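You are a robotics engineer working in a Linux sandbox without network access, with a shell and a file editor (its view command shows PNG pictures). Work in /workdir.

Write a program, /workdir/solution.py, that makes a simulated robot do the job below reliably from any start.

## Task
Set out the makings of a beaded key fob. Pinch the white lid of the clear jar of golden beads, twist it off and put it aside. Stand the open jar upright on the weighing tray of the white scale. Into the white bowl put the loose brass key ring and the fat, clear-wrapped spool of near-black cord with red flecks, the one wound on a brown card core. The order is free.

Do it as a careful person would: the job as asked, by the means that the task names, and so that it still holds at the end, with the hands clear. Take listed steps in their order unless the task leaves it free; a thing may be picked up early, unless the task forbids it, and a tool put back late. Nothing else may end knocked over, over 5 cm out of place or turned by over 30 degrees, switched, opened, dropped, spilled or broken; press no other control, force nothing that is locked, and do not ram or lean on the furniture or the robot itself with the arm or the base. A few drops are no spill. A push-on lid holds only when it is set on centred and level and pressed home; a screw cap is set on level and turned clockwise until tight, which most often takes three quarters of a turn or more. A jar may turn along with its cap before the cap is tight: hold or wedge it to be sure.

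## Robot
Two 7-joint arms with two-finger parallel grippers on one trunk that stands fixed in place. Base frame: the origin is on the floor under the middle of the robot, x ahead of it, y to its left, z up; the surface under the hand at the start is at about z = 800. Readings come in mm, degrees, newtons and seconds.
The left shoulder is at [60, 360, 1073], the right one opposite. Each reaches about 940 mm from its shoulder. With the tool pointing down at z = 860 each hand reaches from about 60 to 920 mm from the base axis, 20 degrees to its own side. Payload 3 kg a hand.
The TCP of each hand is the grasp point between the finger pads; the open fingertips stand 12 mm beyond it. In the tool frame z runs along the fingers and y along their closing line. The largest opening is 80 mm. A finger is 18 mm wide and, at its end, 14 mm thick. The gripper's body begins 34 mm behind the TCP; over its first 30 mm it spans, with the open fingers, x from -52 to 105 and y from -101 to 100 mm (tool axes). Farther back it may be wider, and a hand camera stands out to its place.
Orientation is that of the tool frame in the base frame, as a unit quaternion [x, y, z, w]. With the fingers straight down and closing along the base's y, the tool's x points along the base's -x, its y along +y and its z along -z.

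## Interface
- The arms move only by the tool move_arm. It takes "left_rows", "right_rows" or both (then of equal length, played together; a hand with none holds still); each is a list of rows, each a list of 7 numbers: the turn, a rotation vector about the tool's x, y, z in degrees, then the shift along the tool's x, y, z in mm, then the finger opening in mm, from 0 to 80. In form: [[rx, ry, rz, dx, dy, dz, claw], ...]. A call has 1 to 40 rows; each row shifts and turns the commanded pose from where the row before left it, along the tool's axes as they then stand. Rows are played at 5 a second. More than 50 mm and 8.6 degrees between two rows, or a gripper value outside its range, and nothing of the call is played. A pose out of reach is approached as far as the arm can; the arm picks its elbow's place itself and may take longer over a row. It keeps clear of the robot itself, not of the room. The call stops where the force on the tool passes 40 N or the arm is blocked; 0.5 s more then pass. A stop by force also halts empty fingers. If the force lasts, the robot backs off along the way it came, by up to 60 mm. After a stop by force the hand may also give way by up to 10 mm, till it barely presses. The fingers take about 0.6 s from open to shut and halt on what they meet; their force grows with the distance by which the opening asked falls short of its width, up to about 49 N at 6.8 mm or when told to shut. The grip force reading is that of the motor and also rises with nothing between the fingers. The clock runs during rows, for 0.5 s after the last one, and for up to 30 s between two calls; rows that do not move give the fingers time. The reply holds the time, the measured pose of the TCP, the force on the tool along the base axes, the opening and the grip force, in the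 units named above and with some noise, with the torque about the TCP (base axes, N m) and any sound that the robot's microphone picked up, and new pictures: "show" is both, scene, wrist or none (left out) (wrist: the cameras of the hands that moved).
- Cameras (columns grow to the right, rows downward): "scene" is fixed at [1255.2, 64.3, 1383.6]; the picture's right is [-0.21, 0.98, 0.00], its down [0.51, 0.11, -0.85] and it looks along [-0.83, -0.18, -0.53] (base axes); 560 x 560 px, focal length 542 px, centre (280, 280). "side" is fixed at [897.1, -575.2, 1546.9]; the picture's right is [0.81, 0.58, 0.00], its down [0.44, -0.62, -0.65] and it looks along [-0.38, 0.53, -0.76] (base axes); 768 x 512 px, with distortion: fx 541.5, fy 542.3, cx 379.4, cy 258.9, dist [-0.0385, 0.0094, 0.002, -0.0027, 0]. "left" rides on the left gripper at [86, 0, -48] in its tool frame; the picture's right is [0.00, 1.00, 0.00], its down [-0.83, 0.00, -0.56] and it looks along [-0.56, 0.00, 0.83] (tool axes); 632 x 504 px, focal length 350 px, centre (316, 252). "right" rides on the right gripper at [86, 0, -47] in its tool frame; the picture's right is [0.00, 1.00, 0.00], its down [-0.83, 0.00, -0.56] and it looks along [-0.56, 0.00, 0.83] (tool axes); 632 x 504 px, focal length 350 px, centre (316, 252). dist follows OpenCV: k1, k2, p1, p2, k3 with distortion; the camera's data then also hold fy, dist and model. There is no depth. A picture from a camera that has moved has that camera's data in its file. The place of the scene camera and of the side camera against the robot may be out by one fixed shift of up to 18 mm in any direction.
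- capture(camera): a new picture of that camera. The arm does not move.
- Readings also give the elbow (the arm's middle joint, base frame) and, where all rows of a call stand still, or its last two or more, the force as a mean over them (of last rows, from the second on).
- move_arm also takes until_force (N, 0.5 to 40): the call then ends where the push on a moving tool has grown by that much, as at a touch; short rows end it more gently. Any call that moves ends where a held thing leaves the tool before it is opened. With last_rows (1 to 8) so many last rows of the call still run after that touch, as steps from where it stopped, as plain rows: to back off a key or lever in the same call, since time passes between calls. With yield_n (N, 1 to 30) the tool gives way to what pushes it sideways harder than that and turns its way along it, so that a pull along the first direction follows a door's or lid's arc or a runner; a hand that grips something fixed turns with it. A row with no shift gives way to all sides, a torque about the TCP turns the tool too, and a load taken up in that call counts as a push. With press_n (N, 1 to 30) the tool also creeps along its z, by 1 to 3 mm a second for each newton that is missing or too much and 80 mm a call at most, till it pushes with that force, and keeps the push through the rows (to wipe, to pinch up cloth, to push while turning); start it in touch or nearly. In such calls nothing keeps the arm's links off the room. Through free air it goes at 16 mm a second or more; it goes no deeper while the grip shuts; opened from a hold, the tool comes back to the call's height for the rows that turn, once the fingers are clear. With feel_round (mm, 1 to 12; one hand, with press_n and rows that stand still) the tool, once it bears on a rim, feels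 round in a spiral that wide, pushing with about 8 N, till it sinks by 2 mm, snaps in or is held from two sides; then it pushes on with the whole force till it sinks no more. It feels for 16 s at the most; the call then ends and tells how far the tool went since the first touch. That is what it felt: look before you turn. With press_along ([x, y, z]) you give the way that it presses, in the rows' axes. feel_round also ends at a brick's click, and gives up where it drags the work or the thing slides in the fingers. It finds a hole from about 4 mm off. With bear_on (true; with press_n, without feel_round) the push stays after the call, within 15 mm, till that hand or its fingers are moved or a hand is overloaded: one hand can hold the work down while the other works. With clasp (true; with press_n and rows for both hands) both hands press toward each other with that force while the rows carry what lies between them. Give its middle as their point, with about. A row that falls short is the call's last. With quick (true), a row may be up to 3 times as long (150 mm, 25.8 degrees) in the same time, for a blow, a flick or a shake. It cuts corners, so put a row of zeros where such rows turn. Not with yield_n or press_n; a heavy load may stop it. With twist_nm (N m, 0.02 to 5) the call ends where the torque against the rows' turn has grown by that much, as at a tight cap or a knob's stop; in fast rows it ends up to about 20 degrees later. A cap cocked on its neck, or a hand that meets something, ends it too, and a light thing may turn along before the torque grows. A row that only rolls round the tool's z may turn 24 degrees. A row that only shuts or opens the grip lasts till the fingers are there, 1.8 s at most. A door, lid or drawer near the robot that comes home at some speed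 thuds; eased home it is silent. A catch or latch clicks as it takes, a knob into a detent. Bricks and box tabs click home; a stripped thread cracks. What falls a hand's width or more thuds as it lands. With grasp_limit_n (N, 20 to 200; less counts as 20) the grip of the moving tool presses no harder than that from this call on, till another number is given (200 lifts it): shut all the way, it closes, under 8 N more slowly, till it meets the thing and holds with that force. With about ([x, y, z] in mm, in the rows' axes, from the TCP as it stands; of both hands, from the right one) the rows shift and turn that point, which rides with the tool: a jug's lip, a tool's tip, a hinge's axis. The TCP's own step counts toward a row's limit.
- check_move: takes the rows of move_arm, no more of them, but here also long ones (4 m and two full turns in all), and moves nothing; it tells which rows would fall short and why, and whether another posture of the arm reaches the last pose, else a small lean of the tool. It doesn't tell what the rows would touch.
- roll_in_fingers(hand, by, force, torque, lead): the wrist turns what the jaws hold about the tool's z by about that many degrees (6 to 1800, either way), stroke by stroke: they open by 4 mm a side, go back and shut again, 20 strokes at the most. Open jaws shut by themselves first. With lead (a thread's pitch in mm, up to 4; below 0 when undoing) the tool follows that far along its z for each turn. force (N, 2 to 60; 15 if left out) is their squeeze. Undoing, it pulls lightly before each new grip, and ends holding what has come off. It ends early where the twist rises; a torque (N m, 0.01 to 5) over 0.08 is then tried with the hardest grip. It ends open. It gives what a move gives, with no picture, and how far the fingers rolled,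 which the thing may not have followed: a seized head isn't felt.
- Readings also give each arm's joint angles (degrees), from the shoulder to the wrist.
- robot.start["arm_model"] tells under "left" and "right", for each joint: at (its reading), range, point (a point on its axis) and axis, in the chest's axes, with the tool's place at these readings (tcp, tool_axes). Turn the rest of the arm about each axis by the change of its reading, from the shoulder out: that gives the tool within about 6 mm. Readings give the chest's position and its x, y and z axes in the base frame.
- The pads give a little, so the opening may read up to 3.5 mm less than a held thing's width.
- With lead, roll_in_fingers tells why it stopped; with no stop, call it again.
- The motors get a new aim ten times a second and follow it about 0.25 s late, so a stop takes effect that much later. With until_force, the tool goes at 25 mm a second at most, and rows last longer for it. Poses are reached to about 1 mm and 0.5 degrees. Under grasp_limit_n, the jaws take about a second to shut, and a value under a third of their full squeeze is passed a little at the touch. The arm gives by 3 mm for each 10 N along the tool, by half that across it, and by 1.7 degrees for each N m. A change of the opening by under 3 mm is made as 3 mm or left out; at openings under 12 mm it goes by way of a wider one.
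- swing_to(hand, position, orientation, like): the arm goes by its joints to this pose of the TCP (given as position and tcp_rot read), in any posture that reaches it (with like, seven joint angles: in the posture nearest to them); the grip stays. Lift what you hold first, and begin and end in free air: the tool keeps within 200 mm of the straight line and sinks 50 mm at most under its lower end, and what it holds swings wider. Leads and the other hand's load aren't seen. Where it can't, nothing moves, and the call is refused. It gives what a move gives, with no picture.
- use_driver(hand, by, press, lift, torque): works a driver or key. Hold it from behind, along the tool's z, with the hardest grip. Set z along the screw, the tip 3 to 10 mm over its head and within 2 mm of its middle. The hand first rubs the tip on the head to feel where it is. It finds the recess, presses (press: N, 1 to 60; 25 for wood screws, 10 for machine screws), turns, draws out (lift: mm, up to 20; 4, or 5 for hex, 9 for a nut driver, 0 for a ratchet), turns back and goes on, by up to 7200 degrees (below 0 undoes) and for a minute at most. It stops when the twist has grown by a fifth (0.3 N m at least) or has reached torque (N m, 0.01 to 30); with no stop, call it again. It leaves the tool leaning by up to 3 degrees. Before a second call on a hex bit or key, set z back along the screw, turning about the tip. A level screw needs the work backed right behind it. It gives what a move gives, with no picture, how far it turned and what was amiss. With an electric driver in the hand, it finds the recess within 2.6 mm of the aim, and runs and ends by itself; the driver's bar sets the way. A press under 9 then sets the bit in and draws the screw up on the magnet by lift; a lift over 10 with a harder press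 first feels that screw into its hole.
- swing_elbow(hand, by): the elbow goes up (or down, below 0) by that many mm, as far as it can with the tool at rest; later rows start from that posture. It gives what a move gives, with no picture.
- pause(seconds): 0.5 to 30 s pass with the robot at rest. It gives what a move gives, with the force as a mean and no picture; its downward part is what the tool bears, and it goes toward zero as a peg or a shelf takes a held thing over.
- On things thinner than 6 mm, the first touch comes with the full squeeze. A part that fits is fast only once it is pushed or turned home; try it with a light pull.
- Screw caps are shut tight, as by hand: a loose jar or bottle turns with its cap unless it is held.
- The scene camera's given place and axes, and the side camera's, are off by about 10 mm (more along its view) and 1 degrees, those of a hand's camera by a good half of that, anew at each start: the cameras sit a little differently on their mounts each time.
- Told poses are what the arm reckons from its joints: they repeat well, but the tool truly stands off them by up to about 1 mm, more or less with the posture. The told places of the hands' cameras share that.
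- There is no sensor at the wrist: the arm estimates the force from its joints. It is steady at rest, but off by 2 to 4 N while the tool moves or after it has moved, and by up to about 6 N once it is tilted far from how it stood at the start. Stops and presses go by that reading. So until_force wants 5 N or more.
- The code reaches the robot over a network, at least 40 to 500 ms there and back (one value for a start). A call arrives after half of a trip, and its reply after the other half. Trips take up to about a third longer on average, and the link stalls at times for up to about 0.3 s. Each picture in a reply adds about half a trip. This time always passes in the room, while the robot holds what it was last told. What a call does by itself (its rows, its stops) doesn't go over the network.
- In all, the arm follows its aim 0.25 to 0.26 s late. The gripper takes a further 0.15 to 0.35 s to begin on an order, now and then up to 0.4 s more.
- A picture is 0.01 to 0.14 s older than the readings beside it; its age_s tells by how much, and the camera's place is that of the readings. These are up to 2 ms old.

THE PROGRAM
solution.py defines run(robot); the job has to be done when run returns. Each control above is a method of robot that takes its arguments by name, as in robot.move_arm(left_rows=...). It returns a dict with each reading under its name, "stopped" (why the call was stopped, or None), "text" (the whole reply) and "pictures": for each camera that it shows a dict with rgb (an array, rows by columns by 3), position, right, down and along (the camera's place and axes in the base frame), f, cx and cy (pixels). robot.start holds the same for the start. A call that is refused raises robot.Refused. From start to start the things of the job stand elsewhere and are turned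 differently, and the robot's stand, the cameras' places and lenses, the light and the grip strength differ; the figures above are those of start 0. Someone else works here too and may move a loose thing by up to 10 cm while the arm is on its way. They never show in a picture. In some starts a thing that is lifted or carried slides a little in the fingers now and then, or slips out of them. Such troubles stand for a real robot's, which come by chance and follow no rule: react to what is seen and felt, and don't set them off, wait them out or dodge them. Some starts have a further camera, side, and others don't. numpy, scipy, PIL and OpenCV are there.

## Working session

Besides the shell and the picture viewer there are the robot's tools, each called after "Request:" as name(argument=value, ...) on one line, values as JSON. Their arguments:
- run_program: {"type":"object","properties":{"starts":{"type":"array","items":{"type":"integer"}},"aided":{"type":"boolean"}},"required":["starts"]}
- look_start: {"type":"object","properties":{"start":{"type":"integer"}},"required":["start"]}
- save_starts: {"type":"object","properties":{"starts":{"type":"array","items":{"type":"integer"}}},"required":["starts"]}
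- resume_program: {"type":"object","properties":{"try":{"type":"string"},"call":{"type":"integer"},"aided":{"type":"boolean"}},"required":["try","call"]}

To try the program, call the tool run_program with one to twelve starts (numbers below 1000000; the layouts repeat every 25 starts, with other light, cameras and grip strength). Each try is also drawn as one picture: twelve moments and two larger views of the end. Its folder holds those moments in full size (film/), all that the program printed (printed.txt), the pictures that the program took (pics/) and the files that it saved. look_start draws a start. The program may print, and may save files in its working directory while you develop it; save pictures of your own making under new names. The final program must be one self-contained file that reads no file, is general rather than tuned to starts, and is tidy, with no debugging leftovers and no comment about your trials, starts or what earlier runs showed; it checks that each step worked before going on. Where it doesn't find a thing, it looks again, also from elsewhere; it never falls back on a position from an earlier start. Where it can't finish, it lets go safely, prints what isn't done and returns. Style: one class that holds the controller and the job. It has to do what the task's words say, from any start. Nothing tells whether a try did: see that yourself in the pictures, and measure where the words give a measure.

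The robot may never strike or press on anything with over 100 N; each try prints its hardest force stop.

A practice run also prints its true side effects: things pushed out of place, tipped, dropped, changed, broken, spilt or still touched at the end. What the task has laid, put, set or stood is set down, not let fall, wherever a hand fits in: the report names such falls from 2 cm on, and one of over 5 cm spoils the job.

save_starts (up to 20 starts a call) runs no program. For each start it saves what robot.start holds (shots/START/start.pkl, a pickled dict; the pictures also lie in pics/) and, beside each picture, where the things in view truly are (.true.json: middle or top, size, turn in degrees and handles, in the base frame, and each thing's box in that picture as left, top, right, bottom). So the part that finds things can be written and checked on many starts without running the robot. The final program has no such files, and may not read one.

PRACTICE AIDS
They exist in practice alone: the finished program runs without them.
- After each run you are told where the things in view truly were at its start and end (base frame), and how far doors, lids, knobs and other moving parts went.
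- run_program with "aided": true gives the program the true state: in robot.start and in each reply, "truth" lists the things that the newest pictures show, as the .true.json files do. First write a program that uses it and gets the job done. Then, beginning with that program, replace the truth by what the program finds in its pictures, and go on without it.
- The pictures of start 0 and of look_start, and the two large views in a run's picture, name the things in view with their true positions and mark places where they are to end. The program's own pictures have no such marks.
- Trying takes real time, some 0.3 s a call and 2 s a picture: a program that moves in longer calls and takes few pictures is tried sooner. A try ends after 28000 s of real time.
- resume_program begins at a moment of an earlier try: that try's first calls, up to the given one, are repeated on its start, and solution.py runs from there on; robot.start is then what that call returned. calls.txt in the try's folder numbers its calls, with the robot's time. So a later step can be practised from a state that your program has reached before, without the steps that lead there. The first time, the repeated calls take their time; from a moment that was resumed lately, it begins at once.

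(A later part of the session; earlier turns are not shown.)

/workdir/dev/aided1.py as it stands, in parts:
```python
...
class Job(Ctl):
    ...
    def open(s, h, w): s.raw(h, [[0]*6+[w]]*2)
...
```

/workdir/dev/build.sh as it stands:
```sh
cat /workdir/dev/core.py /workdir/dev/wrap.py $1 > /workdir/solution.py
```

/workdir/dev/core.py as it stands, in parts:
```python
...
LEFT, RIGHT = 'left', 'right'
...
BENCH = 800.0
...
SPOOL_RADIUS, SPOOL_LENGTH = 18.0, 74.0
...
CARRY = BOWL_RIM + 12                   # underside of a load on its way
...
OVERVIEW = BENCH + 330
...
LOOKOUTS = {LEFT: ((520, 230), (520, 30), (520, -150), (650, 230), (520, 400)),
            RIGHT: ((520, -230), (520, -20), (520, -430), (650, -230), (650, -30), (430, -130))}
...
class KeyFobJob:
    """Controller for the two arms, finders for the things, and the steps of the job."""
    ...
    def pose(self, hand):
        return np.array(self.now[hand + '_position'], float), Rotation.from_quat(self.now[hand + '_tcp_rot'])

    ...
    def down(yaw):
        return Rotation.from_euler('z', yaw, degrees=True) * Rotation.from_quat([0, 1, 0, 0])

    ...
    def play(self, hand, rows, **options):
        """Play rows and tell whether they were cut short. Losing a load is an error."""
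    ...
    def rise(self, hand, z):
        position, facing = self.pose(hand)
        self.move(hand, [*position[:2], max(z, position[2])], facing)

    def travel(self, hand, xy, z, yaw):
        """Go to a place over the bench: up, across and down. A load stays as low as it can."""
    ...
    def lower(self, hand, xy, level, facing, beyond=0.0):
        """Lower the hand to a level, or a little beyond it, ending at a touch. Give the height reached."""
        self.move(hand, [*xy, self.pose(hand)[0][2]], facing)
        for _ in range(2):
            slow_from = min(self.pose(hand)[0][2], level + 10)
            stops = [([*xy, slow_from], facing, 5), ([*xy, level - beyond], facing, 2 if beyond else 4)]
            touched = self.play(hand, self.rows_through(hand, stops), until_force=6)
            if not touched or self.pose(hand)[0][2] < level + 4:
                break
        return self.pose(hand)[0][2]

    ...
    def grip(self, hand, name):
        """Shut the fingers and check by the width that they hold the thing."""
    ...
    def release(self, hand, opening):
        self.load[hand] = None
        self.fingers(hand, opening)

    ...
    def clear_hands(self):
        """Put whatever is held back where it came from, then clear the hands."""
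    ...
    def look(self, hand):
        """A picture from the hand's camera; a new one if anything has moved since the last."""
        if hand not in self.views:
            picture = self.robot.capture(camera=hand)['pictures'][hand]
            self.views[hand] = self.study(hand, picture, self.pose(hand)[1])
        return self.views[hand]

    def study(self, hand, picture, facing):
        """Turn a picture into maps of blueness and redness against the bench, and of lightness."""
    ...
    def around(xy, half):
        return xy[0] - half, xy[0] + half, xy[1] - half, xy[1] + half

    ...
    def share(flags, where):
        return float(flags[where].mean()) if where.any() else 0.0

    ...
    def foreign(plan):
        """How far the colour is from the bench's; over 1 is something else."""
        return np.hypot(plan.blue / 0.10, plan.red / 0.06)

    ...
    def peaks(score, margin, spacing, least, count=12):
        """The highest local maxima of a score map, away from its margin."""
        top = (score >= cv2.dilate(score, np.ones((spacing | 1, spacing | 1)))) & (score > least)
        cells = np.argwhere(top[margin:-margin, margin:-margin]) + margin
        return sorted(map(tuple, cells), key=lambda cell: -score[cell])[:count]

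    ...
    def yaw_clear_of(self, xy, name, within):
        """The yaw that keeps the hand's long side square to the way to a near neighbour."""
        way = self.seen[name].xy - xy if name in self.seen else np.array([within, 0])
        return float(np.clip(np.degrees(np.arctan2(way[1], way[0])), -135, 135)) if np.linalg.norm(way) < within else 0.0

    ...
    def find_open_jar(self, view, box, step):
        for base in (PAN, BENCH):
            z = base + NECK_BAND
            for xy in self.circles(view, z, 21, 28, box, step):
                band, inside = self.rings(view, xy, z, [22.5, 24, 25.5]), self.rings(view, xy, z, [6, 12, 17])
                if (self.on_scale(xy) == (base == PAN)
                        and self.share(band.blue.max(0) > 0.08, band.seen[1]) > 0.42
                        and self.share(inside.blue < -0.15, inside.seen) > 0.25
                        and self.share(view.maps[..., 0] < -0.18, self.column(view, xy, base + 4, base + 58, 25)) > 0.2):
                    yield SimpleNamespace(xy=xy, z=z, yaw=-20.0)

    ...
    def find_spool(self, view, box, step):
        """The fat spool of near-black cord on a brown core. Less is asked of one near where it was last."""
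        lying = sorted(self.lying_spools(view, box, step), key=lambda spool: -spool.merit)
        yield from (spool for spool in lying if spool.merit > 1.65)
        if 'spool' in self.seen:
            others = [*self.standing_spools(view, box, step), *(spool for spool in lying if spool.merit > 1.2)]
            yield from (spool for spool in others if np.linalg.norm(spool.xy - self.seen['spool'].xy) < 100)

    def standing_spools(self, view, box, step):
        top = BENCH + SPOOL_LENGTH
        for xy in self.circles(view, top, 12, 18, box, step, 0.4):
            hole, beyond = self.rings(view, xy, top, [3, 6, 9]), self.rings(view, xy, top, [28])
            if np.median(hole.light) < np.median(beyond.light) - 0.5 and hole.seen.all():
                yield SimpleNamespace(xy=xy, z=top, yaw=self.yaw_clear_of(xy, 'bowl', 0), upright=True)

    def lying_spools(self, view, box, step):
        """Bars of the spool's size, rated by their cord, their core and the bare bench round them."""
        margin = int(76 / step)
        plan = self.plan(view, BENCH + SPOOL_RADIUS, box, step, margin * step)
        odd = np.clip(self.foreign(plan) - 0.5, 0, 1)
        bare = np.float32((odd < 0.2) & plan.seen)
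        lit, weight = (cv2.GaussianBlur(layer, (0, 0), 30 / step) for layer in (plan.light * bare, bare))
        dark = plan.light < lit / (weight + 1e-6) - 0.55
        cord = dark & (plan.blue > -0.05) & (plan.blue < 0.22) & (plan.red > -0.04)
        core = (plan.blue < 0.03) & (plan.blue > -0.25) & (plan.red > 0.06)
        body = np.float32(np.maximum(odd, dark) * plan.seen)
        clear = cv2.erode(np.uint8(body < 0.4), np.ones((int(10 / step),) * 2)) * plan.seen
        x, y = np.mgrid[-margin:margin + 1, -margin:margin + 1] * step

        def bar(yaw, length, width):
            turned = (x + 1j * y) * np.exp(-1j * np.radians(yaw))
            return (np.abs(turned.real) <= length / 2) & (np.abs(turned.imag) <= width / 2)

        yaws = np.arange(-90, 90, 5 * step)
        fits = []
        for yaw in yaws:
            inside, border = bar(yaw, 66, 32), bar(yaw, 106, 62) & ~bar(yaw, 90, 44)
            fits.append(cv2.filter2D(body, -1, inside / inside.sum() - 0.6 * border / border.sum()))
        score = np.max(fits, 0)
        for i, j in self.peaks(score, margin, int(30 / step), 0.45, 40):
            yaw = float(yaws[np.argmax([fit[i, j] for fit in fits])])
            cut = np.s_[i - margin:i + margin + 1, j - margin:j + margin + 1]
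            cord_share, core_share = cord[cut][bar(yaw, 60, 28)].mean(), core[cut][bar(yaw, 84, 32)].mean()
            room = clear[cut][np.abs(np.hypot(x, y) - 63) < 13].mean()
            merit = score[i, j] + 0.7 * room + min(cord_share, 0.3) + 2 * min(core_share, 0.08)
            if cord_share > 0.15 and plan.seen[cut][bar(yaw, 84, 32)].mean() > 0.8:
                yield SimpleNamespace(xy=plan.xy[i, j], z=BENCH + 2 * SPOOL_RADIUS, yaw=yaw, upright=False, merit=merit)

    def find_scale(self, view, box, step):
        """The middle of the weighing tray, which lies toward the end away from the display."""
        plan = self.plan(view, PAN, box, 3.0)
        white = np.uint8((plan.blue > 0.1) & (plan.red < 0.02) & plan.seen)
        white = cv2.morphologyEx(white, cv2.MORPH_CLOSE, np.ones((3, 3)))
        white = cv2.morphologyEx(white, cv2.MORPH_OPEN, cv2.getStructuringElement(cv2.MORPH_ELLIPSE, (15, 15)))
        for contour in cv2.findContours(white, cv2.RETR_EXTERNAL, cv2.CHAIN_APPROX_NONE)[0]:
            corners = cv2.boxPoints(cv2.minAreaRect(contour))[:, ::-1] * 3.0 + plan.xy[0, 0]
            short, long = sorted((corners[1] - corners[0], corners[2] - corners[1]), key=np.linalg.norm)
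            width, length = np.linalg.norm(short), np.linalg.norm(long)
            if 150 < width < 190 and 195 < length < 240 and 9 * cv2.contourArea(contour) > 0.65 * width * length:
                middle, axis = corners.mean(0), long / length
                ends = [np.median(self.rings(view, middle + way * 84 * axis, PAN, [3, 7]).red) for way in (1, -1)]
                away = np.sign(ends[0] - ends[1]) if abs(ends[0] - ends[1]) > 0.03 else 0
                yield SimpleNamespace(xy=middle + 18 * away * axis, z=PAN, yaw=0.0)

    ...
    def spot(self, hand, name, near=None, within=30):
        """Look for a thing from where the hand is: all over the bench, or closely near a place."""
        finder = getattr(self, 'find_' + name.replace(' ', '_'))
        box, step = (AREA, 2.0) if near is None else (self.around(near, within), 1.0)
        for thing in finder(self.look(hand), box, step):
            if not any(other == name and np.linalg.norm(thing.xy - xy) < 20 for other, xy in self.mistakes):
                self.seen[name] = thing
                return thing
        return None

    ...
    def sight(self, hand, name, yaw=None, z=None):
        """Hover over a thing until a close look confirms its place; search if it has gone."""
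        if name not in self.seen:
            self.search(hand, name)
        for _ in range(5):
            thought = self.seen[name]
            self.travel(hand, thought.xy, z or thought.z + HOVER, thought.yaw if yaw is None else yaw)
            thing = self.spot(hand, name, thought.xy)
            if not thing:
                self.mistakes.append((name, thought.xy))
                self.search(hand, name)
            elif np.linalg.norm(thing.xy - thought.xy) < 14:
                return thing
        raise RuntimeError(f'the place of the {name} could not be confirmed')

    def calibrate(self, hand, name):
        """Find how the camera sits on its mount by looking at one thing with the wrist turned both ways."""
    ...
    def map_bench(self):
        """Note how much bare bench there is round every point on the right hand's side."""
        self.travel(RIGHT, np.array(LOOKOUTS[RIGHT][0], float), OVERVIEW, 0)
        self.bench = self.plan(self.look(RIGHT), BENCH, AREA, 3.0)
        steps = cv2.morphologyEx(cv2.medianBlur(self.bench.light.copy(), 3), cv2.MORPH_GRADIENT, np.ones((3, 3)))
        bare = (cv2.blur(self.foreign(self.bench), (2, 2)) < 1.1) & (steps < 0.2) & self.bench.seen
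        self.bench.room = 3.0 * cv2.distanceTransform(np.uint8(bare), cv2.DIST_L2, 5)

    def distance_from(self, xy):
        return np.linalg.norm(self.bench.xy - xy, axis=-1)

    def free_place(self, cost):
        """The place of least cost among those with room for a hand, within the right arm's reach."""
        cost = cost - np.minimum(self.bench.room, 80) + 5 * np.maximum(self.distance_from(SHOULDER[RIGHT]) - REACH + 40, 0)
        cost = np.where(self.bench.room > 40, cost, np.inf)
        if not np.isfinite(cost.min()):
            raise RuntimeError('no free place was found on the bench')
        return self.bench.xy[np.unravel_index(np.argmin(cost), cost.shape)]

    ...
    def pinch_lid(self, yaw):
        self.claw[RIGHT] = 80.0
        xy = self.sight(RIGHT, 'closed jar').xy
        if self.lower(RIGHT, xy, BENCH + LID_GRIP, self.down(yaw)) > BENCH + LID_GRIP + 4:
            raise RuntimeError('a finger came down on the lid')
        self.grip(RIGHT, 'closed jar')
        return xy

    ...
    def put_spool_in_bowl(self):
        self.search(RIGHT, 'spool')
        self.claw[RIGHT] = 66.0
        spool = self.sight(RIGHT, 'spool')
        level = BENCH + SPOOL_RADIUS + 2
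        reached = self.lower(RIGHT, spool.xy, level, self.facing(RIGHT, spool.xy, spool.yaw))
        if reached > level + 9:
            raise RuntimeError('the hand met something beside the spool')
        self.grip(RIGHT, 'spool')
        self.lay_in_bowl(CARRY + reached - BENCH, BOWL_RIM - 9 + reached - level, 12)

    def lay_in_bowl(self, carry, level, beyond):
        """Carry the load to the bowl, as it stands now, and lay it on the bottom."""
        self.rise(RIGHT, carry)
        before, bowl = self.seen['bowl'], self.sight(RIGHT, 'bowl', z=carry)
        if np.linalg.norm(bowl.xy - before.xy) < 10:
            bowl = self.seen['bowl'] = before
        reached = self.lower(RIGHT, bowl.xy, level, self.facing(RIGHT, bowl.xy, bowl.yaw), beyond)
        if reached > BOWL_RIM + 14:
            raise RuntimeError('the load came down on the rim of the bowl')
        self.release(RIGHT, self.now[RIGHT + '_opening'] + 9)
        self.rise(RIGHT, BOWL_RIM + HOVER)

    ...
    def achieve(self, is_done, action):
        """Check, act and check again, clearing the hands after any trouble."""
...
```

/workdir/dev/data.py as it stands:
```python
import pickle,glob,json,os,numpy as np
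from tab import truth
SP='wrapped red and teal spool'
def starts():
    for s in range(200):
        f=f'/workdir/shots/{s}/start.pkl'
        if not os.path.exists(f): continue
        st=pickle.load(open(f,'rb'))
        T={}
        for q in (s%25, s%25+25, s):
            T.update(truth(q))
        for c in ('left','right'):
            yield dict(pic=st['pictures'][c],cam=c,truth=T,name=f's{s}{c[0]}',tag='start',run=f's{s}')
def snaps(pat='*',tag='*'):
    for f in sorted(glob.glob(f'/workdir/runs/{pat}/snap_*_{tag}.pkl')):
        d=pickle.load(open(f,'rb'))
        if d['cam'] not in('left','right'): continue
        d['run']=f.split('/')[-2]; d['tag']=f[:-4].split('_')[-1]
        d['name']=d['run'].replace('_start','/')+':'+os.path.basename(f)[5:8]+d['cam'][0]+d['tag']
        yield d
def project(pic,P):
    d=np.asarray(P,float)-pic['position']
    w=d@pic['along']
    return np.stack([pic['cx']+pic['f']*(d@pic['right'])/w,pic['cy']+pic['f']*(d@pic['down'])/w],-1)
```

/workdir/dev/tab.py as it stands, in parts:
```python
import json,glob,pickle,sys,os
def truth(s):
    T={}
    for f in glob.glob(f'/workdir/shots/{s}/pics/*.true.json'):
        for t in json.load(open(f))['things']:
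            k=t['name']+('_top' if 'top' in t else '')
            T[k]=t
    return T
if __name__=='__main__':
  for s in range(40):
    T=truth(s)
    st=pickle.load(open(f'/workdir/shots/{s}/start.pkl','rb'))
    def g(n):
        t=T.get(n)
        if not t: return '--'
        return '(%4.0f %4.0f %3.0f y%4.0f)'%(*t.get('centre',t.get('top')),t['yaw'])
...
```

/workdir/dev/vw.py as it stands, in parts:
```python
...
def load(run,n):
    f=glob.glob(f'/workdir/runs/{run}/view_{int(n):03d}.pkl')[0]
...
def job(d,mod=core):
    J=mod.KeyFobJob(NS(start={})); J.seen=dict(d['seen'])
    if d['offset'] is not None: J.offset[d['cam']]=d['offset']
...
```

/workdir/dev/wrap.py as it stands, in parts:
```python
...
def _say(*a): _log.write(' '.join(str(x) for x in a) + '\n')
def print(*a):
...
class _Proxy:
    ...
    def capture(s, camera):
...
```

```bash
cd /workdir/dev && python3 - <<'EOF'
import re
s=open('core.py').read()
old=s[s.index("    def lying_spools("):s.index("    def find_scale(")]
new='''    def lying_spools(self, view, box, step):
        """Bars of the spool's size, rated by their cord, their core and the bare bench round them."""
        margin = int(76 / step)
        plan = self.plan(view, BENCH + SPOOL_RADIUS, box, step, margin * step)
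        odd = np.clip(self.foreign(plan) - 0.5, 0, 1)
        bare = np.float32((odd < 0.2) & plan.seen)
        lit, weight = (cv2.GaussianBlur(layer, (0, 0), 30 / step) for layer in (plan.light * bare, bare))
        dark = plan.light < lit / (weight + 1e-6) - 0.55
        cord = dark & (plan.blue > -0.05) & (plan.blue < 0.22) & (plan.red > -0.04)
        core = (plan.blue < 0.03) & (plan.blue > -0.25) & (plan.red > 0.06)
        body = np.float32(np.maximum(odd, dark) * plan.seen)
        clear = cv2.erode(np.uint8(body < 0.4), np.ones((int(10 / step),) * 2)) * plan.seen
        x, y = np.mgrid[-margin:margin + 1, -margin:margin + 1] * step

        def bar(yaw, length, width):
            turned = (x + 1j * y) * np.exp(-1j * np.radians(yaw))
            return (np.abs(turned.real) <= length / 2) & (np.abs(turned.imag) <= width / 2)

        yaws = np.arange(-90, 90, 5 * step)
        fits = []
        for yaw in yaws:
            inside, border = bar(yaw, 66, 32), bar(yaw, 106, 62) & ~bar(yaw, 90, 44)
            fits.append(cv2.filter2D(body, -1, inside / inside.sum() - 0.6 * border / border.sum()))
        score = np.max(fits, 0)
        for i, j in self.peaks(score, margin, int(30 / step), 0.45, 40):
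            yaw = float(yaws[np.argmax([fit[i, j] for fit in fits])])
            cut, whole = np.s_[i - margin:i + margin + 1, j - margin:j + margin + 1], bar(yaw, 84, 32)
            cord_share, core_share = cord[cut][bar(yaw, 60, 28)].mean(), core[cut][whole].mean()
            room = clear[cut][np.abs(np.hypot(x, y) - 63) < 13].mean()
            merit = score[i, j] + 0.7 * room + min(cord_share, 0.3) + 2 * min(core_share, 0.08)
            if cord_share > 0.15 and plan.seen[cut][whole].mean() > 0.8:
                cos, sin = np.cos(np.radians(yaw)), np.sin(np.radians(yaw))
                along = (x * cos + y * sin)[whole]
                yield SimpleNamespace(xy=plan.xy[i, j], z=BENCH + 2 * SPOOL_RADIUS, yaw=yaw, upright=False, merit=merit,
                                      a=np.mean(along*core[cut][whole]), b=np.mean(along*cord[cut][whole]))

'''
open('/tmp/core_t.py','w').write(s.replace(old,new))
EOF
cat > e8.py <<'EOF'
import sys; sys.path.insert(0,'/tmp')
from data import *
import vw, core_t as core, itertools
from types import SimpleNamespace as NS
from scipy.spatial.transform import Rotation as Rot
np.set_printoptions(suppress=True,linewidth=200,precision=2)
run=None
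for d in snaps('00[78]*'):
    if d['run']!=run: J=core.KeyFobJob(NS(start={})); run=d['run']
    if d['tag'] not in('survey','spool'): continue
    v=J.study(d['cam'],d['pic'],Rot.identity()); T=d['truth']
    if d['cam']!='right' or SP not in T: continue
    t=np.array(T[SP]['centre'][:2]); close=d['tag']=='spool'
    g=next(J.find_spool(v,J.around(t,40) if close else core.AREA,1.0 if close else 2.0),None)
    print(d['name'],round(d['pose'][0][2]),T[SP]['yaw'],g and (g.xy-t,g.yaw,round(g.a,2),round(g.b,2),round(g.merit,2)))
for r,ns in (('009_start49',(80,82,94,96)),('010_start45',[int(f[-7:-4]) for f in sorted(glob.glob('../runs/010_start45/view*'))])):
    for n in ns:
        d=vw.load(r,n); J,v=vw.job(d,core)
        for g in sorted(J.lying_spools(v,core.AREA,2.0),key=lambda g:-g.merit)[:1]: print(d['name'],d['pose'][0],g.xy,g.yaw,round(g.a,2),round(g.b,2),round(g.merit,2))
EOF
python3 e8.py
```

```text
007/0:002rsurvey 1131 -90.0 (array([ 17., -11.]), 0.0, np.float64(-1.55), np.float64(4.75), np.float64(2.07))
007/0:033rspool 961 -90.0 (array([ 20., -12.]), -5.0, np.float64(-1.88), np.float64(4.21), np.float64(2.05))
007/0:034rspool 889 -90.0 (array([ 18., -12.]), -5.0, np.float64(-2.35), np.float64(5.1), np.float64(1.78))
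008/1:002rsurvey 1129 -90.0 (array([23., -9.]), 0.0, np.float64(-0.73), np.float64(4.52), np.float64(1.94))
008/1:033rspool 960 -90.0 (array([24., -8.]), -5.0, np.float64(-1.68), np.float64(6.15), np.float64(1.9))
008/1:034rspool 890 -90.0 None
008/13:002rsurvey 1130 -90.0 (array([  9., -11.]), -10.0, np.float64(-0.99), np.float64(5.38), np.float64(2.03))
008/13:033rspool 960 -90.0 (array([ 14., -13.]), -5.0, np.float64(-1.72), np.float64(4.67), np.float64(2.03))
008/13:034rspool 890 -90.0 (array([ 15., -13.]), -5.0, np.float64(-2.39), np.float64(4.58), np.float64(1.78))
008/20:002rsurvey 1129 -90.0 (array([ 13., -15.]), 10.0, np.float64(0.32), np.float64(5.39), np.float64(1.99))
008/20:033rspool 961 -90.0 (array([ 20., -15.]), -5.0, np.float64(-1.3), np.float64(4.48), np.float64(1.83))
008/20:034rspool 890 -90.0 None
008/5:002rsurvey 1130 -90.0 (array([ 15., -13.]), -10.0, np.float64(-0.86), np.float64(3.65), np.float64(2.04))
008/5:033rspool 960 -90.0 (array([ 17., -13.]), -5.0, np.float64(-1.84), np.float64(5.84), np.float64(2.06))
008/5:034rspool 890 -90.0 (array([ 19., -12.]), -5.0, np.float64(-2.65), np.float64(5.62), np.float64(1.76))
008/6:002rsurvey 1130 -90.0 (array([  7., -15.]), 0.0, np.float64(-0.73), np.float64(4.98), np.float64(2.03))
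008/6:033rspool 961 -90.0 (array([ 15., -17.]), -5.0, np.float64(-1.99), np.float64(6.17), np.float64(2.02))
008/6:034rspool 890 -90.0 (array([ 20., -16.]), 5.0, np.float64(-2.95), np.float64(6.27), np.float64(1.77))
008/8:002rsurvey 1130 -90.0 (array([21., -7.]), 0.0, np.float64(-0.19), np.float64(5.14), np.float64(2.02))
008/8:033rspool 960 -90.0 (array([25., -9.]), -5.0, np.float64(-1.95), np.float64(5.33), np.float64(2.01))
008/8:034rspool 890 -90.0 (array([23., -7.]), 5.0, np.float64(-2.52), np.float64(5.97), np.float64(1.72))
009_start49 #80 [ 650.7 -228.6 1129.5] [ 726. -288.] 0.0 -0.72 5.0 2.07
009_start49 #82 [ 726.7 -288.1  897. ] [ 730. -292.] -10.0 -2.24 3.69 1.92
009_start49 #94 [ 649.  -229.8 1130.1] [ 736. -360.] -10.0 -1.71 2.59 2.09
009_start49 #96 [ 736.8 -361.6  897.9] [ 736. -366.] -10.0 -0.97 3.89 1.96
010_start45 #25 [ 689.  -267.2  896.2] [ 690. -252.] 50.0 -1.03 3.7 1.71
010_start45 #28 [ 688.  -268.2  895.9] [ 698. -252.] 50.0 -2.12 4.1 1.62
010_start45 #39 [ 692.9 -270.5  896.1] [ 706. -258.] 40.0 -2.31 3.87 1.65
```

```bash
cd /workdir && grep -n "stopped" runs/009_start45/log.txt runs/009_start56/log.txt | cut -c1-260; sed -n 40,56p runs/009_start45/log.txt | cut -c1-200; sed -n 100,120p runs/008_start8/calls.txt; ls runs/008_start8 | head -60
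```

```text
runs/009_start45/log.txt:34:#25 55.2 r loosen_lid.stand.lower 15 [618.7, -74.2, 893.7] [0, 0, 0] F [-1.3, 1.0, 2.5] o 49.9 44.0 stopped in row 12 (right hand): the force on the tool changed by as much as was asked; the
runs/009_start45/log.txt:50:#38 87.5 r put_lid_aside.stand.lower 21 [560.8, -235.9, 812.7] [0, 0, 0] F [-2.4, -0.1, 0.2] o 49.8 43.1 stopped in row 18 (right hand): the force on the tool passed its limit at 40 N (the readin
runs/009_start45/log.txt:105:#75 139.4 l carry_jar.stand.lower 18 [632.2, 234.6, 883.8] [0, 0, 0] F [0.4, 0.3, 0.3] o 58.4 44.1 stopped in row 15 (left hand): the force on the tool changed by as much as was asked; the 
runs/009_start45/log.txt:124:#88 158.9 r achieve.put_ring_in_bowl.lower 17 [526.8, -60.2, 812.5] [0, 0, 59] F [-2.3, 1.7, 1.8] o 47.8 0.1 stopped in row 16 (right hand): the force on the tool changed by as much as was asked; the
runs/009_start45/log.txt:153:#109 189.3 r put_spool_in_bowl.lay_in_bowl.lower 18 [592.9, 45.4, 848.6] [0, 0, 0] F [-0.9, -0.3, 1.6] o 35.9 43.9 stopped in row 7 (right hand): the force on the tool changed by as much as was asked; the 
runs/009_start45/log.txt:154:#110 190.6 r put_spool_in_bowl.lay_in_bowl.lower 13 [593.6, 46.0, 848.3] [0, 0, 0] F [-0.3, 0.2, 1.6] o 35.9 43.4 stopped in row 4 (right hand): the force on the tool changed by as much as was asked; the 
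runs/009_start56/log.txt:34:#25 57.2 r loosen_lid.stand.lower 15 [549.0, -166.3, 894.4] [0, 0, 0] F [-0.1, 0.5, 3.5] o 50.0 35.7 stopped in row 12 (right hand): the force on the tool changed by as much as was asked; the
runs/009_start56/log.txt:50:#38 92.3 r put_lid_aside.stand.lower 21 [564.6, -353.2, 812.0] [0, 0, 0] F [-1.1, 0.1, 1.5] o 49.6 35.8 stopped in row 18 (right hand): the force on the tool changed by as much as was asked; the
runs/009_start56/log.txt:192:#132 224.7 l carry_jar.stand.lower 18 [621.8, 244.4, 885.0] [0, 0, 0] F [0.4, -0.9, 0.3] o 57.5 35.5 stopped in row 15 (left hand): the force on the tool changed by as much as was asked; the 
runs/009_start56/log.txt:211:#145 248.7 r achieve.put_ring_in_bowl.lower 17 [632.8, -43.2, 812.0] [0, 0, 105] F [-2.0, -0.8, 1.5] o 47.9 0.1 stopped in row 16 (right hand): the force on the tool changed by as much as was asked; the
runs/009_start56/log.txt:239:#165 285.5 r put_spool_in_bowl.lay_in_bowl.lower 19 [603.3, 63.2, 831.9] [0, 0, 0] F [-0.9, -1.1, 2.0] o 36.4 35.6 stopped in row 17 (right hand): the force on the tool changed by as much as was asked; the
#30 64.6 r unscrew_lid.pinch_lid.lower 14 [619.8, -74.4, 891.9] [0, 0, -110] F [0.0, 2.1, 0.9] o 79.9 0.1 
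#31 66.6 r pinch_lid.grip.fingers 2 [619.8, -74.4, 892.0] [0, 0, -110] F [-0.2, 2.0, 1.0] o 50.0 44.2 
#32 74.8 r achieve.put_lid_aside.unscrew_lid 38 [621.6, -73.4, 891.2] [0, 0, 142] F [-2.2, 0.9, 23.6] o 49.9 43.5 
#33 75.8 r put_lid_aside.unscrew_lid.move 2 [619.1, -76.7, 923.0] [0, 0, 142] F [-1.9, 0.9, 0.5] o 49.9 43.5 
#34 76.5 r put_lid_aside.unscrew_lid.move 1 [619.4, -74.9, 937.9] [0, 0, 142] F [-1.2, 0.5, -0.7] o 49.9 43.3 
#35 look r
      spot ['right', 'open jar'] -> {'xy': [620.08, -73.86], 'z': 877.0, 'yaw': -20.0} 
      free_place [] -> [ 561. -236.] 
#36 82.1 r put_lid_aside.travel.move 24 [561.4, -235.5, 938.6] [0, 0, 1] F [-1.5, 0.7, 0.4] o 49.8 42.6 
#37 83.4 r achieve.put_lid_aside.move 3 [560.7, -236.1, 869.0] [0, 0, 0] F [-0.9, 1.3, 1.0] o 49.8 42.9 
#38 87.5 r put_lid_aside.stand.lower 21 [560.8, -235.9, 812.7] [0, 0, 0] F [-2.4, -0.1, 0.2] o 49.8 43.1 stopped in row 18 (right hand): the force on the tool passed its limit at 40 N (the readin
#39 88.8 r stand.release.fingers 2 [560.8, -235.9, 812.8] [0, 0, 0] F [-2.5, -0.4, 0.0] o 71.8 0.0 
#40 90.0 r stand.rise.move 2 [559.8, -236.1, 872.6] [0, 0, 0] F [-2.0, 0.1, -0.7] o 71.8 0.2 
#41 91.9 r search.travel.move 7 [520.5, -229.9, 1129.7] [0, 0, 0] F [-1.2, 0.6, -0.2] o 71.8 0.1 
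#42 look r
      spot ['right', 'lid'] -> {'xy': [562.23, -228.49], 'z': 815.0, 'yaw': 0.0} 
#43 94.6 r park.travel.move 6 [439.4, -478.9, 1130.5] [0, 0, 0] F [-1.2, 0.9, 0.8] o 79.8 0.0 
100 135.4 s move_arm
101 138.3 s move_arm
102 138.3 s capture
103 139.5 s move_arm
104 141.1 s move_arm
105 141.1 s capture
106 143.3 s move_arm
107 143.4 s capture
108 145.4 s move_arm
109 145.4 s capture
calls.txt
film
film.png
log.txt
pics
printed.txt
snap_001_left_survey.pkl
snap_002_right_survey.pkl
snap_003_right_lid.pkl
snap_004_right_lid.pkl
snap_005_right_lid.pkl
snap_006_right_lidlow.pkl
snap_007_right_jarheld.pkl
snap_008_right_vheld.pkl
snap_009_left_vlook.pkl
snap_010_right_vboth.pkl
snap_011_right_vturned.pkl
snap_012_right_beforeset.pkl
snap_013_right_set.pkl
snap_014_right_lidoff.pkl
snap_015_right_lidoff2.pkl
snap_016_right_lidcarry.pkl
snap_017_right_liddown.pkl
snap_018_left_scale.pkl
snap_019_left_open.pkl
snap_020_left_open.pkl
snap_021_left_open.pkl
snap_022_left_openlow.pkl
snap_023_left_openheld.pkl
snap_024_left_openover.pkl
snap_025_left_onscale.pkl
snap_026_right_bowl.pkl
snap_027_right_ring.pkl
snap_028_right_ring.pkl
snap_029_right_ringlow.pkl
snap_030_right_ringheld.pkl
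snap_031_right_ringover.pkl
snap_032_right_ringin.pkl
snap_033_right_spool.pkl
snap_034_right_spool.pkl
snap_035_right_spoollow.pkl
snap_036_right_spoolheld.pkl
snap_037_right_spoolover.pkl
snap_038_right_spoolset.pkl
snap_039_right_spoolin.pkl
snap_040_right_final.pkl
snap_041_left_final.pkl
solution.py
```

```bash
cd /workdir/dev && python3 - <<'EOF'
s=open('core.py').read()
def rep(a,b,n=1):
    global s
    assert s.count(a)==n,(a,s.count(a))
    s=s.replace(a,b)
rep("""            slow_from = min(self.pose(hand)[0][2], level + 10)
            stops = [([*xy, slow_from], facing, 5), ([*xy, level - beyond], facing, 2 if beyond else 4)]""",
"""            slow_from = min(self.pose(hand)[0][2], level + 8)
            stops = [([*xy, slow_from], facing, 5), ([*xy, level - beyond], facing, 1.2 if beyond else 4)]""")
rep("self.share(inside.blue < -0.15, inside.seen) > 0.25","self.share(inside.blue < -0.15, inside.seen) > 0.1")
rep("""            if not any(other == name and np.linalg.norm(thing.xy - xy) < 20 for other, xy in self.mistakes):""",
"""            if sum(other == name and np.linalg.norm(thing.xy - xy) < 20 for other, xy in self.mistakes) < 2:""")
rep("""        for _ in range(5):
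            thought = self.seen[name]""","""        for _ in range(7):
            thought = self.seen[name]""")
rep("""            cut = np.s_[i - margin:i + margin + 1, j - margin:j + margin + 1]
            cord_share, core_share = cord[cut][bar(yaw, 60, 28)].mean(), core[cut][bar(yaw, 84, 32)].mean()
""","""            cut, whole = np.s_[i - margin:i + margin + 1, j - margin:j + margin + 1], bar(yaw, 84, 32)
            cord_share, core_share = cord[cut][bar(yaw, 60, 28)].mean(), core[cut][whole].mean()
""")
rep("""            if cord_share > 0.15 and plan.seen[cut][bar(yaw, 84, 32)].mean() > 0.8:
                yield SimpleNamespace(xy=plan.xy[i, j], z=BENCH + 2 * SPOOL_RADIUS, yaw=yaw, upright=False, merit=merit)
""","""            if cord_share > 0.15 and plan.seen[cut][whole].mean() > 0.8:
                axis = np.exp(1j * np.radians(yaw))
                along = ((x + 1j * y) / axis).real
                core_is_near = np.sum(along * whole * (1.0 * cord[cut] - core[cut])) > 0
                # The wrap stands out past the core's end, with a flap to one side: aim at the middle of it all.
                aim = axis * (-18 + 6j if core_is_near else 7 - 6j)
                yield SimpleNamespace(xy=plan.xy[i, j] + [aim.real, aim.imag], z=BENCH + SPOOL_LENGTH, yaw=yaw,
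                                      upright=False, merit=merit)
""")
rep("yaw=self.yaw_clear_of(xy, 'bowl', 0), upright=True)","yaw=0.0, upright=True)")
rep("""        self.claw[RIGHT] = 66.0
        spool = self.sight(RIGHT, 'spool')
""","""        self.claw[RIGHT] = 80.0
        spool = self.sight(RIGHT, 'spool')
        if spool.upright:
            self.tip_spool()
            spool = self.sight(RIGHT, 'spool')
""")
rep("""    def lay_in_bowl(self""","""    def tip_spool(self):
        \"\"\"Lay a standing spool down: held at the top and drawn along under pressure, it pivots between the pads.\"\"\"
        self.map_bench()
        place = self.free_place(0.2 * self.distance_from(self.seen['spool'].xy)) + [35, 0]
        spool, level = self.sight(RIGHT, 'spool'), BENCH + SPOOL_LENGTH - 10
        self.lower(RIGHT, spool.xy, level, self.down(0))
        self.grip(RIGHT, 'spool')
        self.rise(RIGHT, level + CARRY - BENCH)
        self.travel(RIGHT, place, level + CARRY - BENCH, 0)
        self.lower(RIGHT, place, level, self.down(0), beyond=10)
        self.play(RIGHT, [[0, 0, 0, 2, 0, 0]] * 40, press_n=12)
        self.release(RIGHT, 80)
        self.seen['spool'].xy = place - [50, 0]

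    def lay_in_bowl(self""")
open('core.py','w').write(s)
EOF
cat > x2.py <<'EOF'

def _tr(J, tag):
    rep = J.robot.r.capture(camera='right'); J.robot.calls += 1
    for t in rep['truth']:
        if 'teal' in t['name']: _say('TRUTH', tag, t); return np.array(t['centre'])
def _main(J):
    R = RIGHT
    J.clear_hands()
    J.travel(R, np.array([520., -230]), OVERVIEW, 0); c = _tr(J, 'start')
    J.seen['spool'] = SimpleNamespace(xy=c[:2] + [10, 60], z=874, yaw=0)
    for xy in LOOKOUTS[R]:
        J.travel(R, np.array(xy, float), OVERVIEW, 0); J.seen['spool'].xy = c[:2] + [10, 60]; J.spot(R, 'spool')
    for yaw in (0, 60, -60):
        J.travel(R, c[:2], 934, yaw); J.seen['spool'].xy = c[:2]; J.spot(R, 'spool', c[:2])
    J.calibrate(R, 'bowl')
    J.seen['spool'].xy = c[:2]
    J.tip_spool(); _tr(J, 'tipped'); J.look(R); J.rise(R, 930); J.look(R); _tr(J, 'tipped')
    J.achieve(J.spool_is_in_bowl, J.put_spool_in_bowl)
    J.clear_hands()
EOF
sh build.sh /workdir/dev/x2.py
```

```text
(no output)
```

Request:
resume_program(try="008_start8", call=109, aided=true)

```text
start 8: the program crashed; ended at 205 s after 48 calls; force stops 0; side effects: none; picture: runs/011_start8/film.png
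truly, at the start (base frame, mm): bead jar middle [697.0, -98.0, 846.0], turned 143.0 degrees; wrapped red and teal spool middle [711.0, -281.0, 818.0], turned -90.0 degrees; bead bowl top [575.0, 48.0, 807.0], turned -82.0 degrees; brass key ring middle [574.0, -74.0, 802.0], turned -93.0 degrees; bench scale pan top [678.0, 240.0, 818.0], turned -90.0 degrees; bench scale tare button middle [574.0, 185.0, 819.0], slid to -0.0 (shut 0.0, open 2.0); bench scale middle [660.0, 240.0, 809.0], turned -90.0 degrees; bead bowl middle [575.0, 48.0, 823.0], turned -82.0 degrees; wrapped lilac spool middle [827.0, 141.0, 814.0], turned 174.0 degrees; wrapped coral spool middle [838.0, 186.0, 814.0], turned 72.0 degrees; bead jar lid middle [697.0, -98.0, 889.0], turned 143.0 degrees; wrapped ivory spool middle [854.0, 293.0, 814.0], turned 46.0 degrees; iceland blue cord spool middle [903.0, -2.0, 922.0], turned -90.0 degrees; blossom twin pack middle [885.0, 239.0, 814.0], turned -52.0 degrees; sea blue cord spool middle [932.0, -3.0, 956.0], turned -90.0 degrees; clear pack of orange cord middle [887.0, 114.0, 815.0], turned -90.0 degrees
truly, at the end (base frame, mm): bead jar middle [678.0, 240.0, 864.0], turned -58.0 degrees; wrapped red and teal spool middle [613.0, -259.0, 814.0], turned -21.0 degrees; bead bowl top [575.0, 48.0, 807.0], turned -82.0 degrees; brass key ring middle [575.0, 48.0, 809.0], turned 177.0 degrees; bench scale pan top [678.0, 240.0, 818.0], turned -90.0 degrees; navy twin pack middle [862.0, -211.0, 814.0], turned -93.0 degrees; slate twin pack middle [870.0, -164.0, 814.0], turned -110.0 degrees; bead jar lid middle [575.0, -180.0, 807.0], turned 143.0 degrees; jade blue cord spool middle [903.0, -91.0, 922.0], turned -90.0 degrees; wrapped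 purple cone middle [888.0, -85.0, 815.0], turned -100.0 degrees; whale-fall blue cord spool middle [903.0, -61.0, 922.0], turned -90.0 degrees; kraft sample tray middle [920.0, -70.0, 944.0], turned -90.0 degrees; prussian blue cord spool middle [903.0, -32.0, 922.0], turned -90.0 degrees; wrapped slate spool middle [960.0, -212.0, 814.0], turned -86.0 degrees; moonlight blue cord spool middle [932.0, -62.0, 956.0], turned -90.0 degrees; purple twin pack middle [902.0, -49.0, 814.0], turned -110.0 degrees
truly, parts that move: bench scale tare button slides from 0 (shut) to 2 (open) mm: -0 at the start, -0 to -0 on the way, -0 at the end; mailing box lid turns from 0 (shut) to 115 (open) degrees: -0 at the start, -0 to -0 on the way, -0 at the end
Traceback (most recent call last):
  File "solution.py", line 751, in run
    globals().get('_main', KeyFobJob.run)(job)
    ~~~~~~~~~~~~~~~~~~~~~~~~~~~~~~~~~~~~~^^^^^
  File "solution.py", line 768, in _main
    J.tip_spool(); _tr(J, 'tipped'); J.look(R); J.rise(R, 930); J.look(R); _tr(J, 'tipped')
    ~~~~~~~~~~~^^
  File "solution.py", line 666, in tip_spool
    self.travel(RIGHT, place, level + CARRY - BENCH, 0)
    ~~~~~~~~~~~^^^^^^^^^^^^^^^^^^^^^^^^^^^^^^^^^^^^^^^^
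  File "solution.py", line 126, in travel
    self.move(hand, [*xy, z], facing, via)
    ~~~~~~~~~^^^^^^^^^^^^^^^^^^^^^^^^^^^^^
  File "solution.py", line 105, in move
    if self.play(hand, self.rows_through(hand, [(*stop, step) for stop in (*via, (goal, facing))])):
       ~~~~~~~~~^^^^^^^^^^^^^^^^^^^^^^^^^^^^^^^^^^^^^^^^^^^^^^^^^^^^^^^^^^^^^^^^^^^^^^^^^^^^^^^^^^^
  File "solution.py", line 79, in play
    raise RuntimeError(f'the {load.name} slipped out of the fingers')
RuntimeError: the spool slipped out of the fingers
```

```bash
cd /workdir && cut -c1-220 runs/011_start8/log.txt; cd dev; python3 vw.py 011_start8:$(ls ../runs/011_start8/view* | sed 's/.*view_//;s/.pkl//' | sed -n '1p;7,9p;13,14p' | paste -sd,)
```

```text
#1 147.2 l clear_hands.release.fingers 2 [539.7, 220.6, 1130.3] [0, 0, 0] F [1.0, 1.1, 0.6] o 80.0 0.0 
#2 149.7 l park.travel.move 6 [440.4, 458.4, 1130.2] [0, 0, 0] F [-0.1, 0.5, 0.4] o 80.0 0.1 
#3 150.7 r clear_hands.release.fingers 2 [540.0, -230.0, 1129.8] [0, 0, 0] F [-0.6, 0.1, 0.2] o 80.0 0.1 
#4 152.6 r park.travel.move 6 [439.3, -479.7, 1129.7] [0, 0, 0] F [0.3, 0.9, 0.0] o 80.0 0.0 
#5 154.4 r _main.travel.move 6 [519.8, -229.6, 1130.2] [0, 0, 0] F [0.0, 0.0, 0.0] o 80.0 0.0 
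TRUTH start {'name': 'wrapped red and teal spool', 'centre': [619.0, -135.0, 845.0], 'size': [56.0, 37.0, 90.0], 'yaw': 165.0, 'tilt': 180, 'foot_top_z': [800.0, 890.0]}
#7 look r
      spot ['right', 'spool'] -> {'xy': [612.06, -138.01], 'z': 874.0, 'yaw': 0.0, 'upright': True} 
#8 156.4 r _main.travel.move 5 [518.4, -20.8, 1131.1] [0, 0, 0] F [0.3, 0.3, 1.0] o 80.0 0.0 
#9 look r
      spot ['right', 'spool'] -> {'xy': [614.06, -128.15], 'z': 874.0, 'yaw': 0.0, 'upright': True} 
#10 159.3 r _main.travel.move 10 [521.5, -430.1, 1127.0] [1, 0, 0] F [0.7, 0.0, -1.0] o 80.0 0.0 
#11 160.0 r _main.travel.move 1 [520.3, -428.9, 1129.7] [0, 0, 0] F [-0.1, -0.5, 0.0] o 80.0 0.0 
#12 look r
      spot ['right', 'spool'] -> {'xy': [609.45, -147.9], 'z': 874.0, 'yaw': 0.0, 'upright': True} 
#13 162.1 r _main.travel.move 6 [649.8, -230.0, 1129.9] [0, 0, 0] F [-0.4, -0.4, 1.5] o 80.0 0.0 
#14 look r
      spot ['right', 'spool'] -> {'xy': [616.38, -139.85], 'z': 874.0, 'yaw': 0.0, 'upright': True} 
#15 164.0 r _main.travel.move 5 [649.5, -29.9, 1129.5] [0, 0, 0] F [-0.4, -0.9, 0.6] o 80.0 0.0 
#16 look r
      spot ['right', 'spool'] -> None 
#17 166.1 r _main.travel.move 6 [429.2, -130.4, 1128.9] [0, 0, 0] F [0.3, -0.4, -0.6] o 80.0 0.1 
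#18 look r
      spot ['right', 'spool'] -> {'xy': [643.85, -135.12], 'z': 874.0, 'yaw': -10.0, 'upright': False, 'merit': 1.75} 
#19 168.6 r _main.travel.move 7 [618.8, -135.9, 933.6] [0, 0, 0] F [-1.8, -0.4, -0.1] o 80.0 0.1 
#20 look r
      spot ['right', 'spool'] -> {'xy': [631.51, -107.03], 'z': 874.0, 'yaw': -45.0, 'upright': False, 'merit': 1.78} 
#21 171.0 r _main.travel.move 8 [619.3, -134.1, 933.6] [0, 0, 60] F [-0.4, -0.6, 0.3] o 80.0 0.1 
#22 look r
      spot ['right', 'spool'] -> {'xy': [606.96, -137.0], 'z': 874.0, 'yaw': 0.0, 'upright': True} 
#23 175.0 r _main.travel.move 16 [618.8, -135.0, 933.6] [0, 0, -60] F [0.1, 0.0, -0.5] o 80.0 0.1 
#24 look r
      spot ['right', 'spool'] -> {'xy': [612.04, -133.07], 'z': 874.0, 'yaw': 0.0, 'upright': True} 
#25 177.4 r search.travel.move 8 [520.1, -230.3, 1130.0] [0, 0, 0] F [0.5, 0.4, -0.7] o 80.0 0.1 
#26 look r
      spot ['right', 'bowl'] -> {'xy': [581.84, 43.78], 'z': 846.0, 'yaw': 0.0} 
#27 180.2 r sight.travel.move 9 [582.3, 43.4, 905.0] [0, 0, 40] F [-0.9, 0.0, 0.4] o 80.0 0.1 
#28 look r
      spot ['right', 'bowl'] -> {'xy': [577.05, 50.7], 'z': 846.0, 'yaw': 0.0} 
#29 182.9 r sight.travel.move 10 [577.7, 50.6, 906.8] [0, 0, -40] F [0.8, 1.3, -0.1] o 80.0 0.0 
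#30 look r
      spot ['right', 'bowl'] -> {'xy': [580.0, 46.6], 'z': 846.0, 'yaw': 0.0} 
#31 184.8 r sight.travel.move 6 [575.5, 47.2, 905.9] [0, 0, 0] F [0.3, -0.8, 0.0] o 80.0 0.1 
#32 look r
      spot ['right', 'bowl'] -> {'xy': [576.12, 46.89], 'z': 846.0, 'yaw': 0.0} 
      calibrate ['right', 'bowl'] -> None [ 3.2 -2.3]
#33 187.4 r map_bench.travel.move 9 [519.2, -228.6, 1130.7] [0, 0, 0] F [0.1, 0.4, -1.3] o 80.0 0.0 
#34 look r
      free_place [] -> [ 690. -218.] 
#35 189.3 r sight.travel.move 6 [620.0, -136.7, 934.9] [0, 0, 0] F [-0.8, 1.2, -1.1] o 80.0 0.1 
#36 look r
      spot ['right', 'spool'] -> {'xy': [627.51, -110.03], 'z': 874.0, 'yaw': -45.0, 'upright': False, 'merit': 1.79} 
#37 191.3 r sight.travel.move 6 [627.5, -109.6, 934.5] [0, 0, -46] F [0.6, 0.2, -0.2] o 80.0 0.0 
#38 look r
      spot ['right', 'spool'] -> {'xy': [609.33, -129.98], 'z': 874.0, 'yaw': 0.0, 'upright': True} 
#39 193.4 r sight.travel.move 6 [609.5, -130.4, 933.5] [0, 0, 1] F [0.6, -0.4, 0.4] o 80.0 0.1 
#40 look r
      spot ['right', 'spool'] -> {'xy': [624.55, -116.94], 'z': 874.0, 'yaw': -25.0, 'upright': False, 'merit': 1.79} 
#41 195.1 r sight.travel.move 4 [625.0, -116.4, 933.9] [0, 0, -25] F [0.4, 0.5, 0.3] o 80.0 0.0 
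#42 look r
      spot ['right', 'spool'] -> {'xy': [607.66, -131.04], 'z': 874.0, 'yaw': 0.0, 'upright': True} 
#43 196.7 r sight.travel.move 4 [607.4, -131.6, 934.4] [0, 0, 0] F [-1.2, -0.3, 0.4] o 80.0 0.2 
#44 look r
      spot ['right', 'spool'] -> {'xy': [605.81, -133.98], 'z': 874.0, 'yaw': 0.0, 'upright': True} 
#45 200.8 r _main.tip_spool.lower 16 [606.3, -134.3, 863.0] [0, 0, 0] F [0.0, -0.8, -0.1] o 80.0 0.1 
#46 202.3 r tip_spool.grip.fingers 2 [606.3, -134.0, 863.3] [0, 0, 0] F [-0.8, 0.6, 0.7] o 35.8 48.3 
#47 203.6 r tip_spool.rise.move 3 [605.8, -133.7, 922.0] [0, 0, 0] F [0.7, 0.3, -0.9] o 35.8 48.2 
#48 205.2 r tip_spool.travel.move 6 [724.5, -219.4, 922.3] [0, 0, 0] F [-0.5, -0.7, 0.7] o 0.0 37.2 stopped in row 6 (right hand): the held thing left the tool; the commanded pose is now the
```

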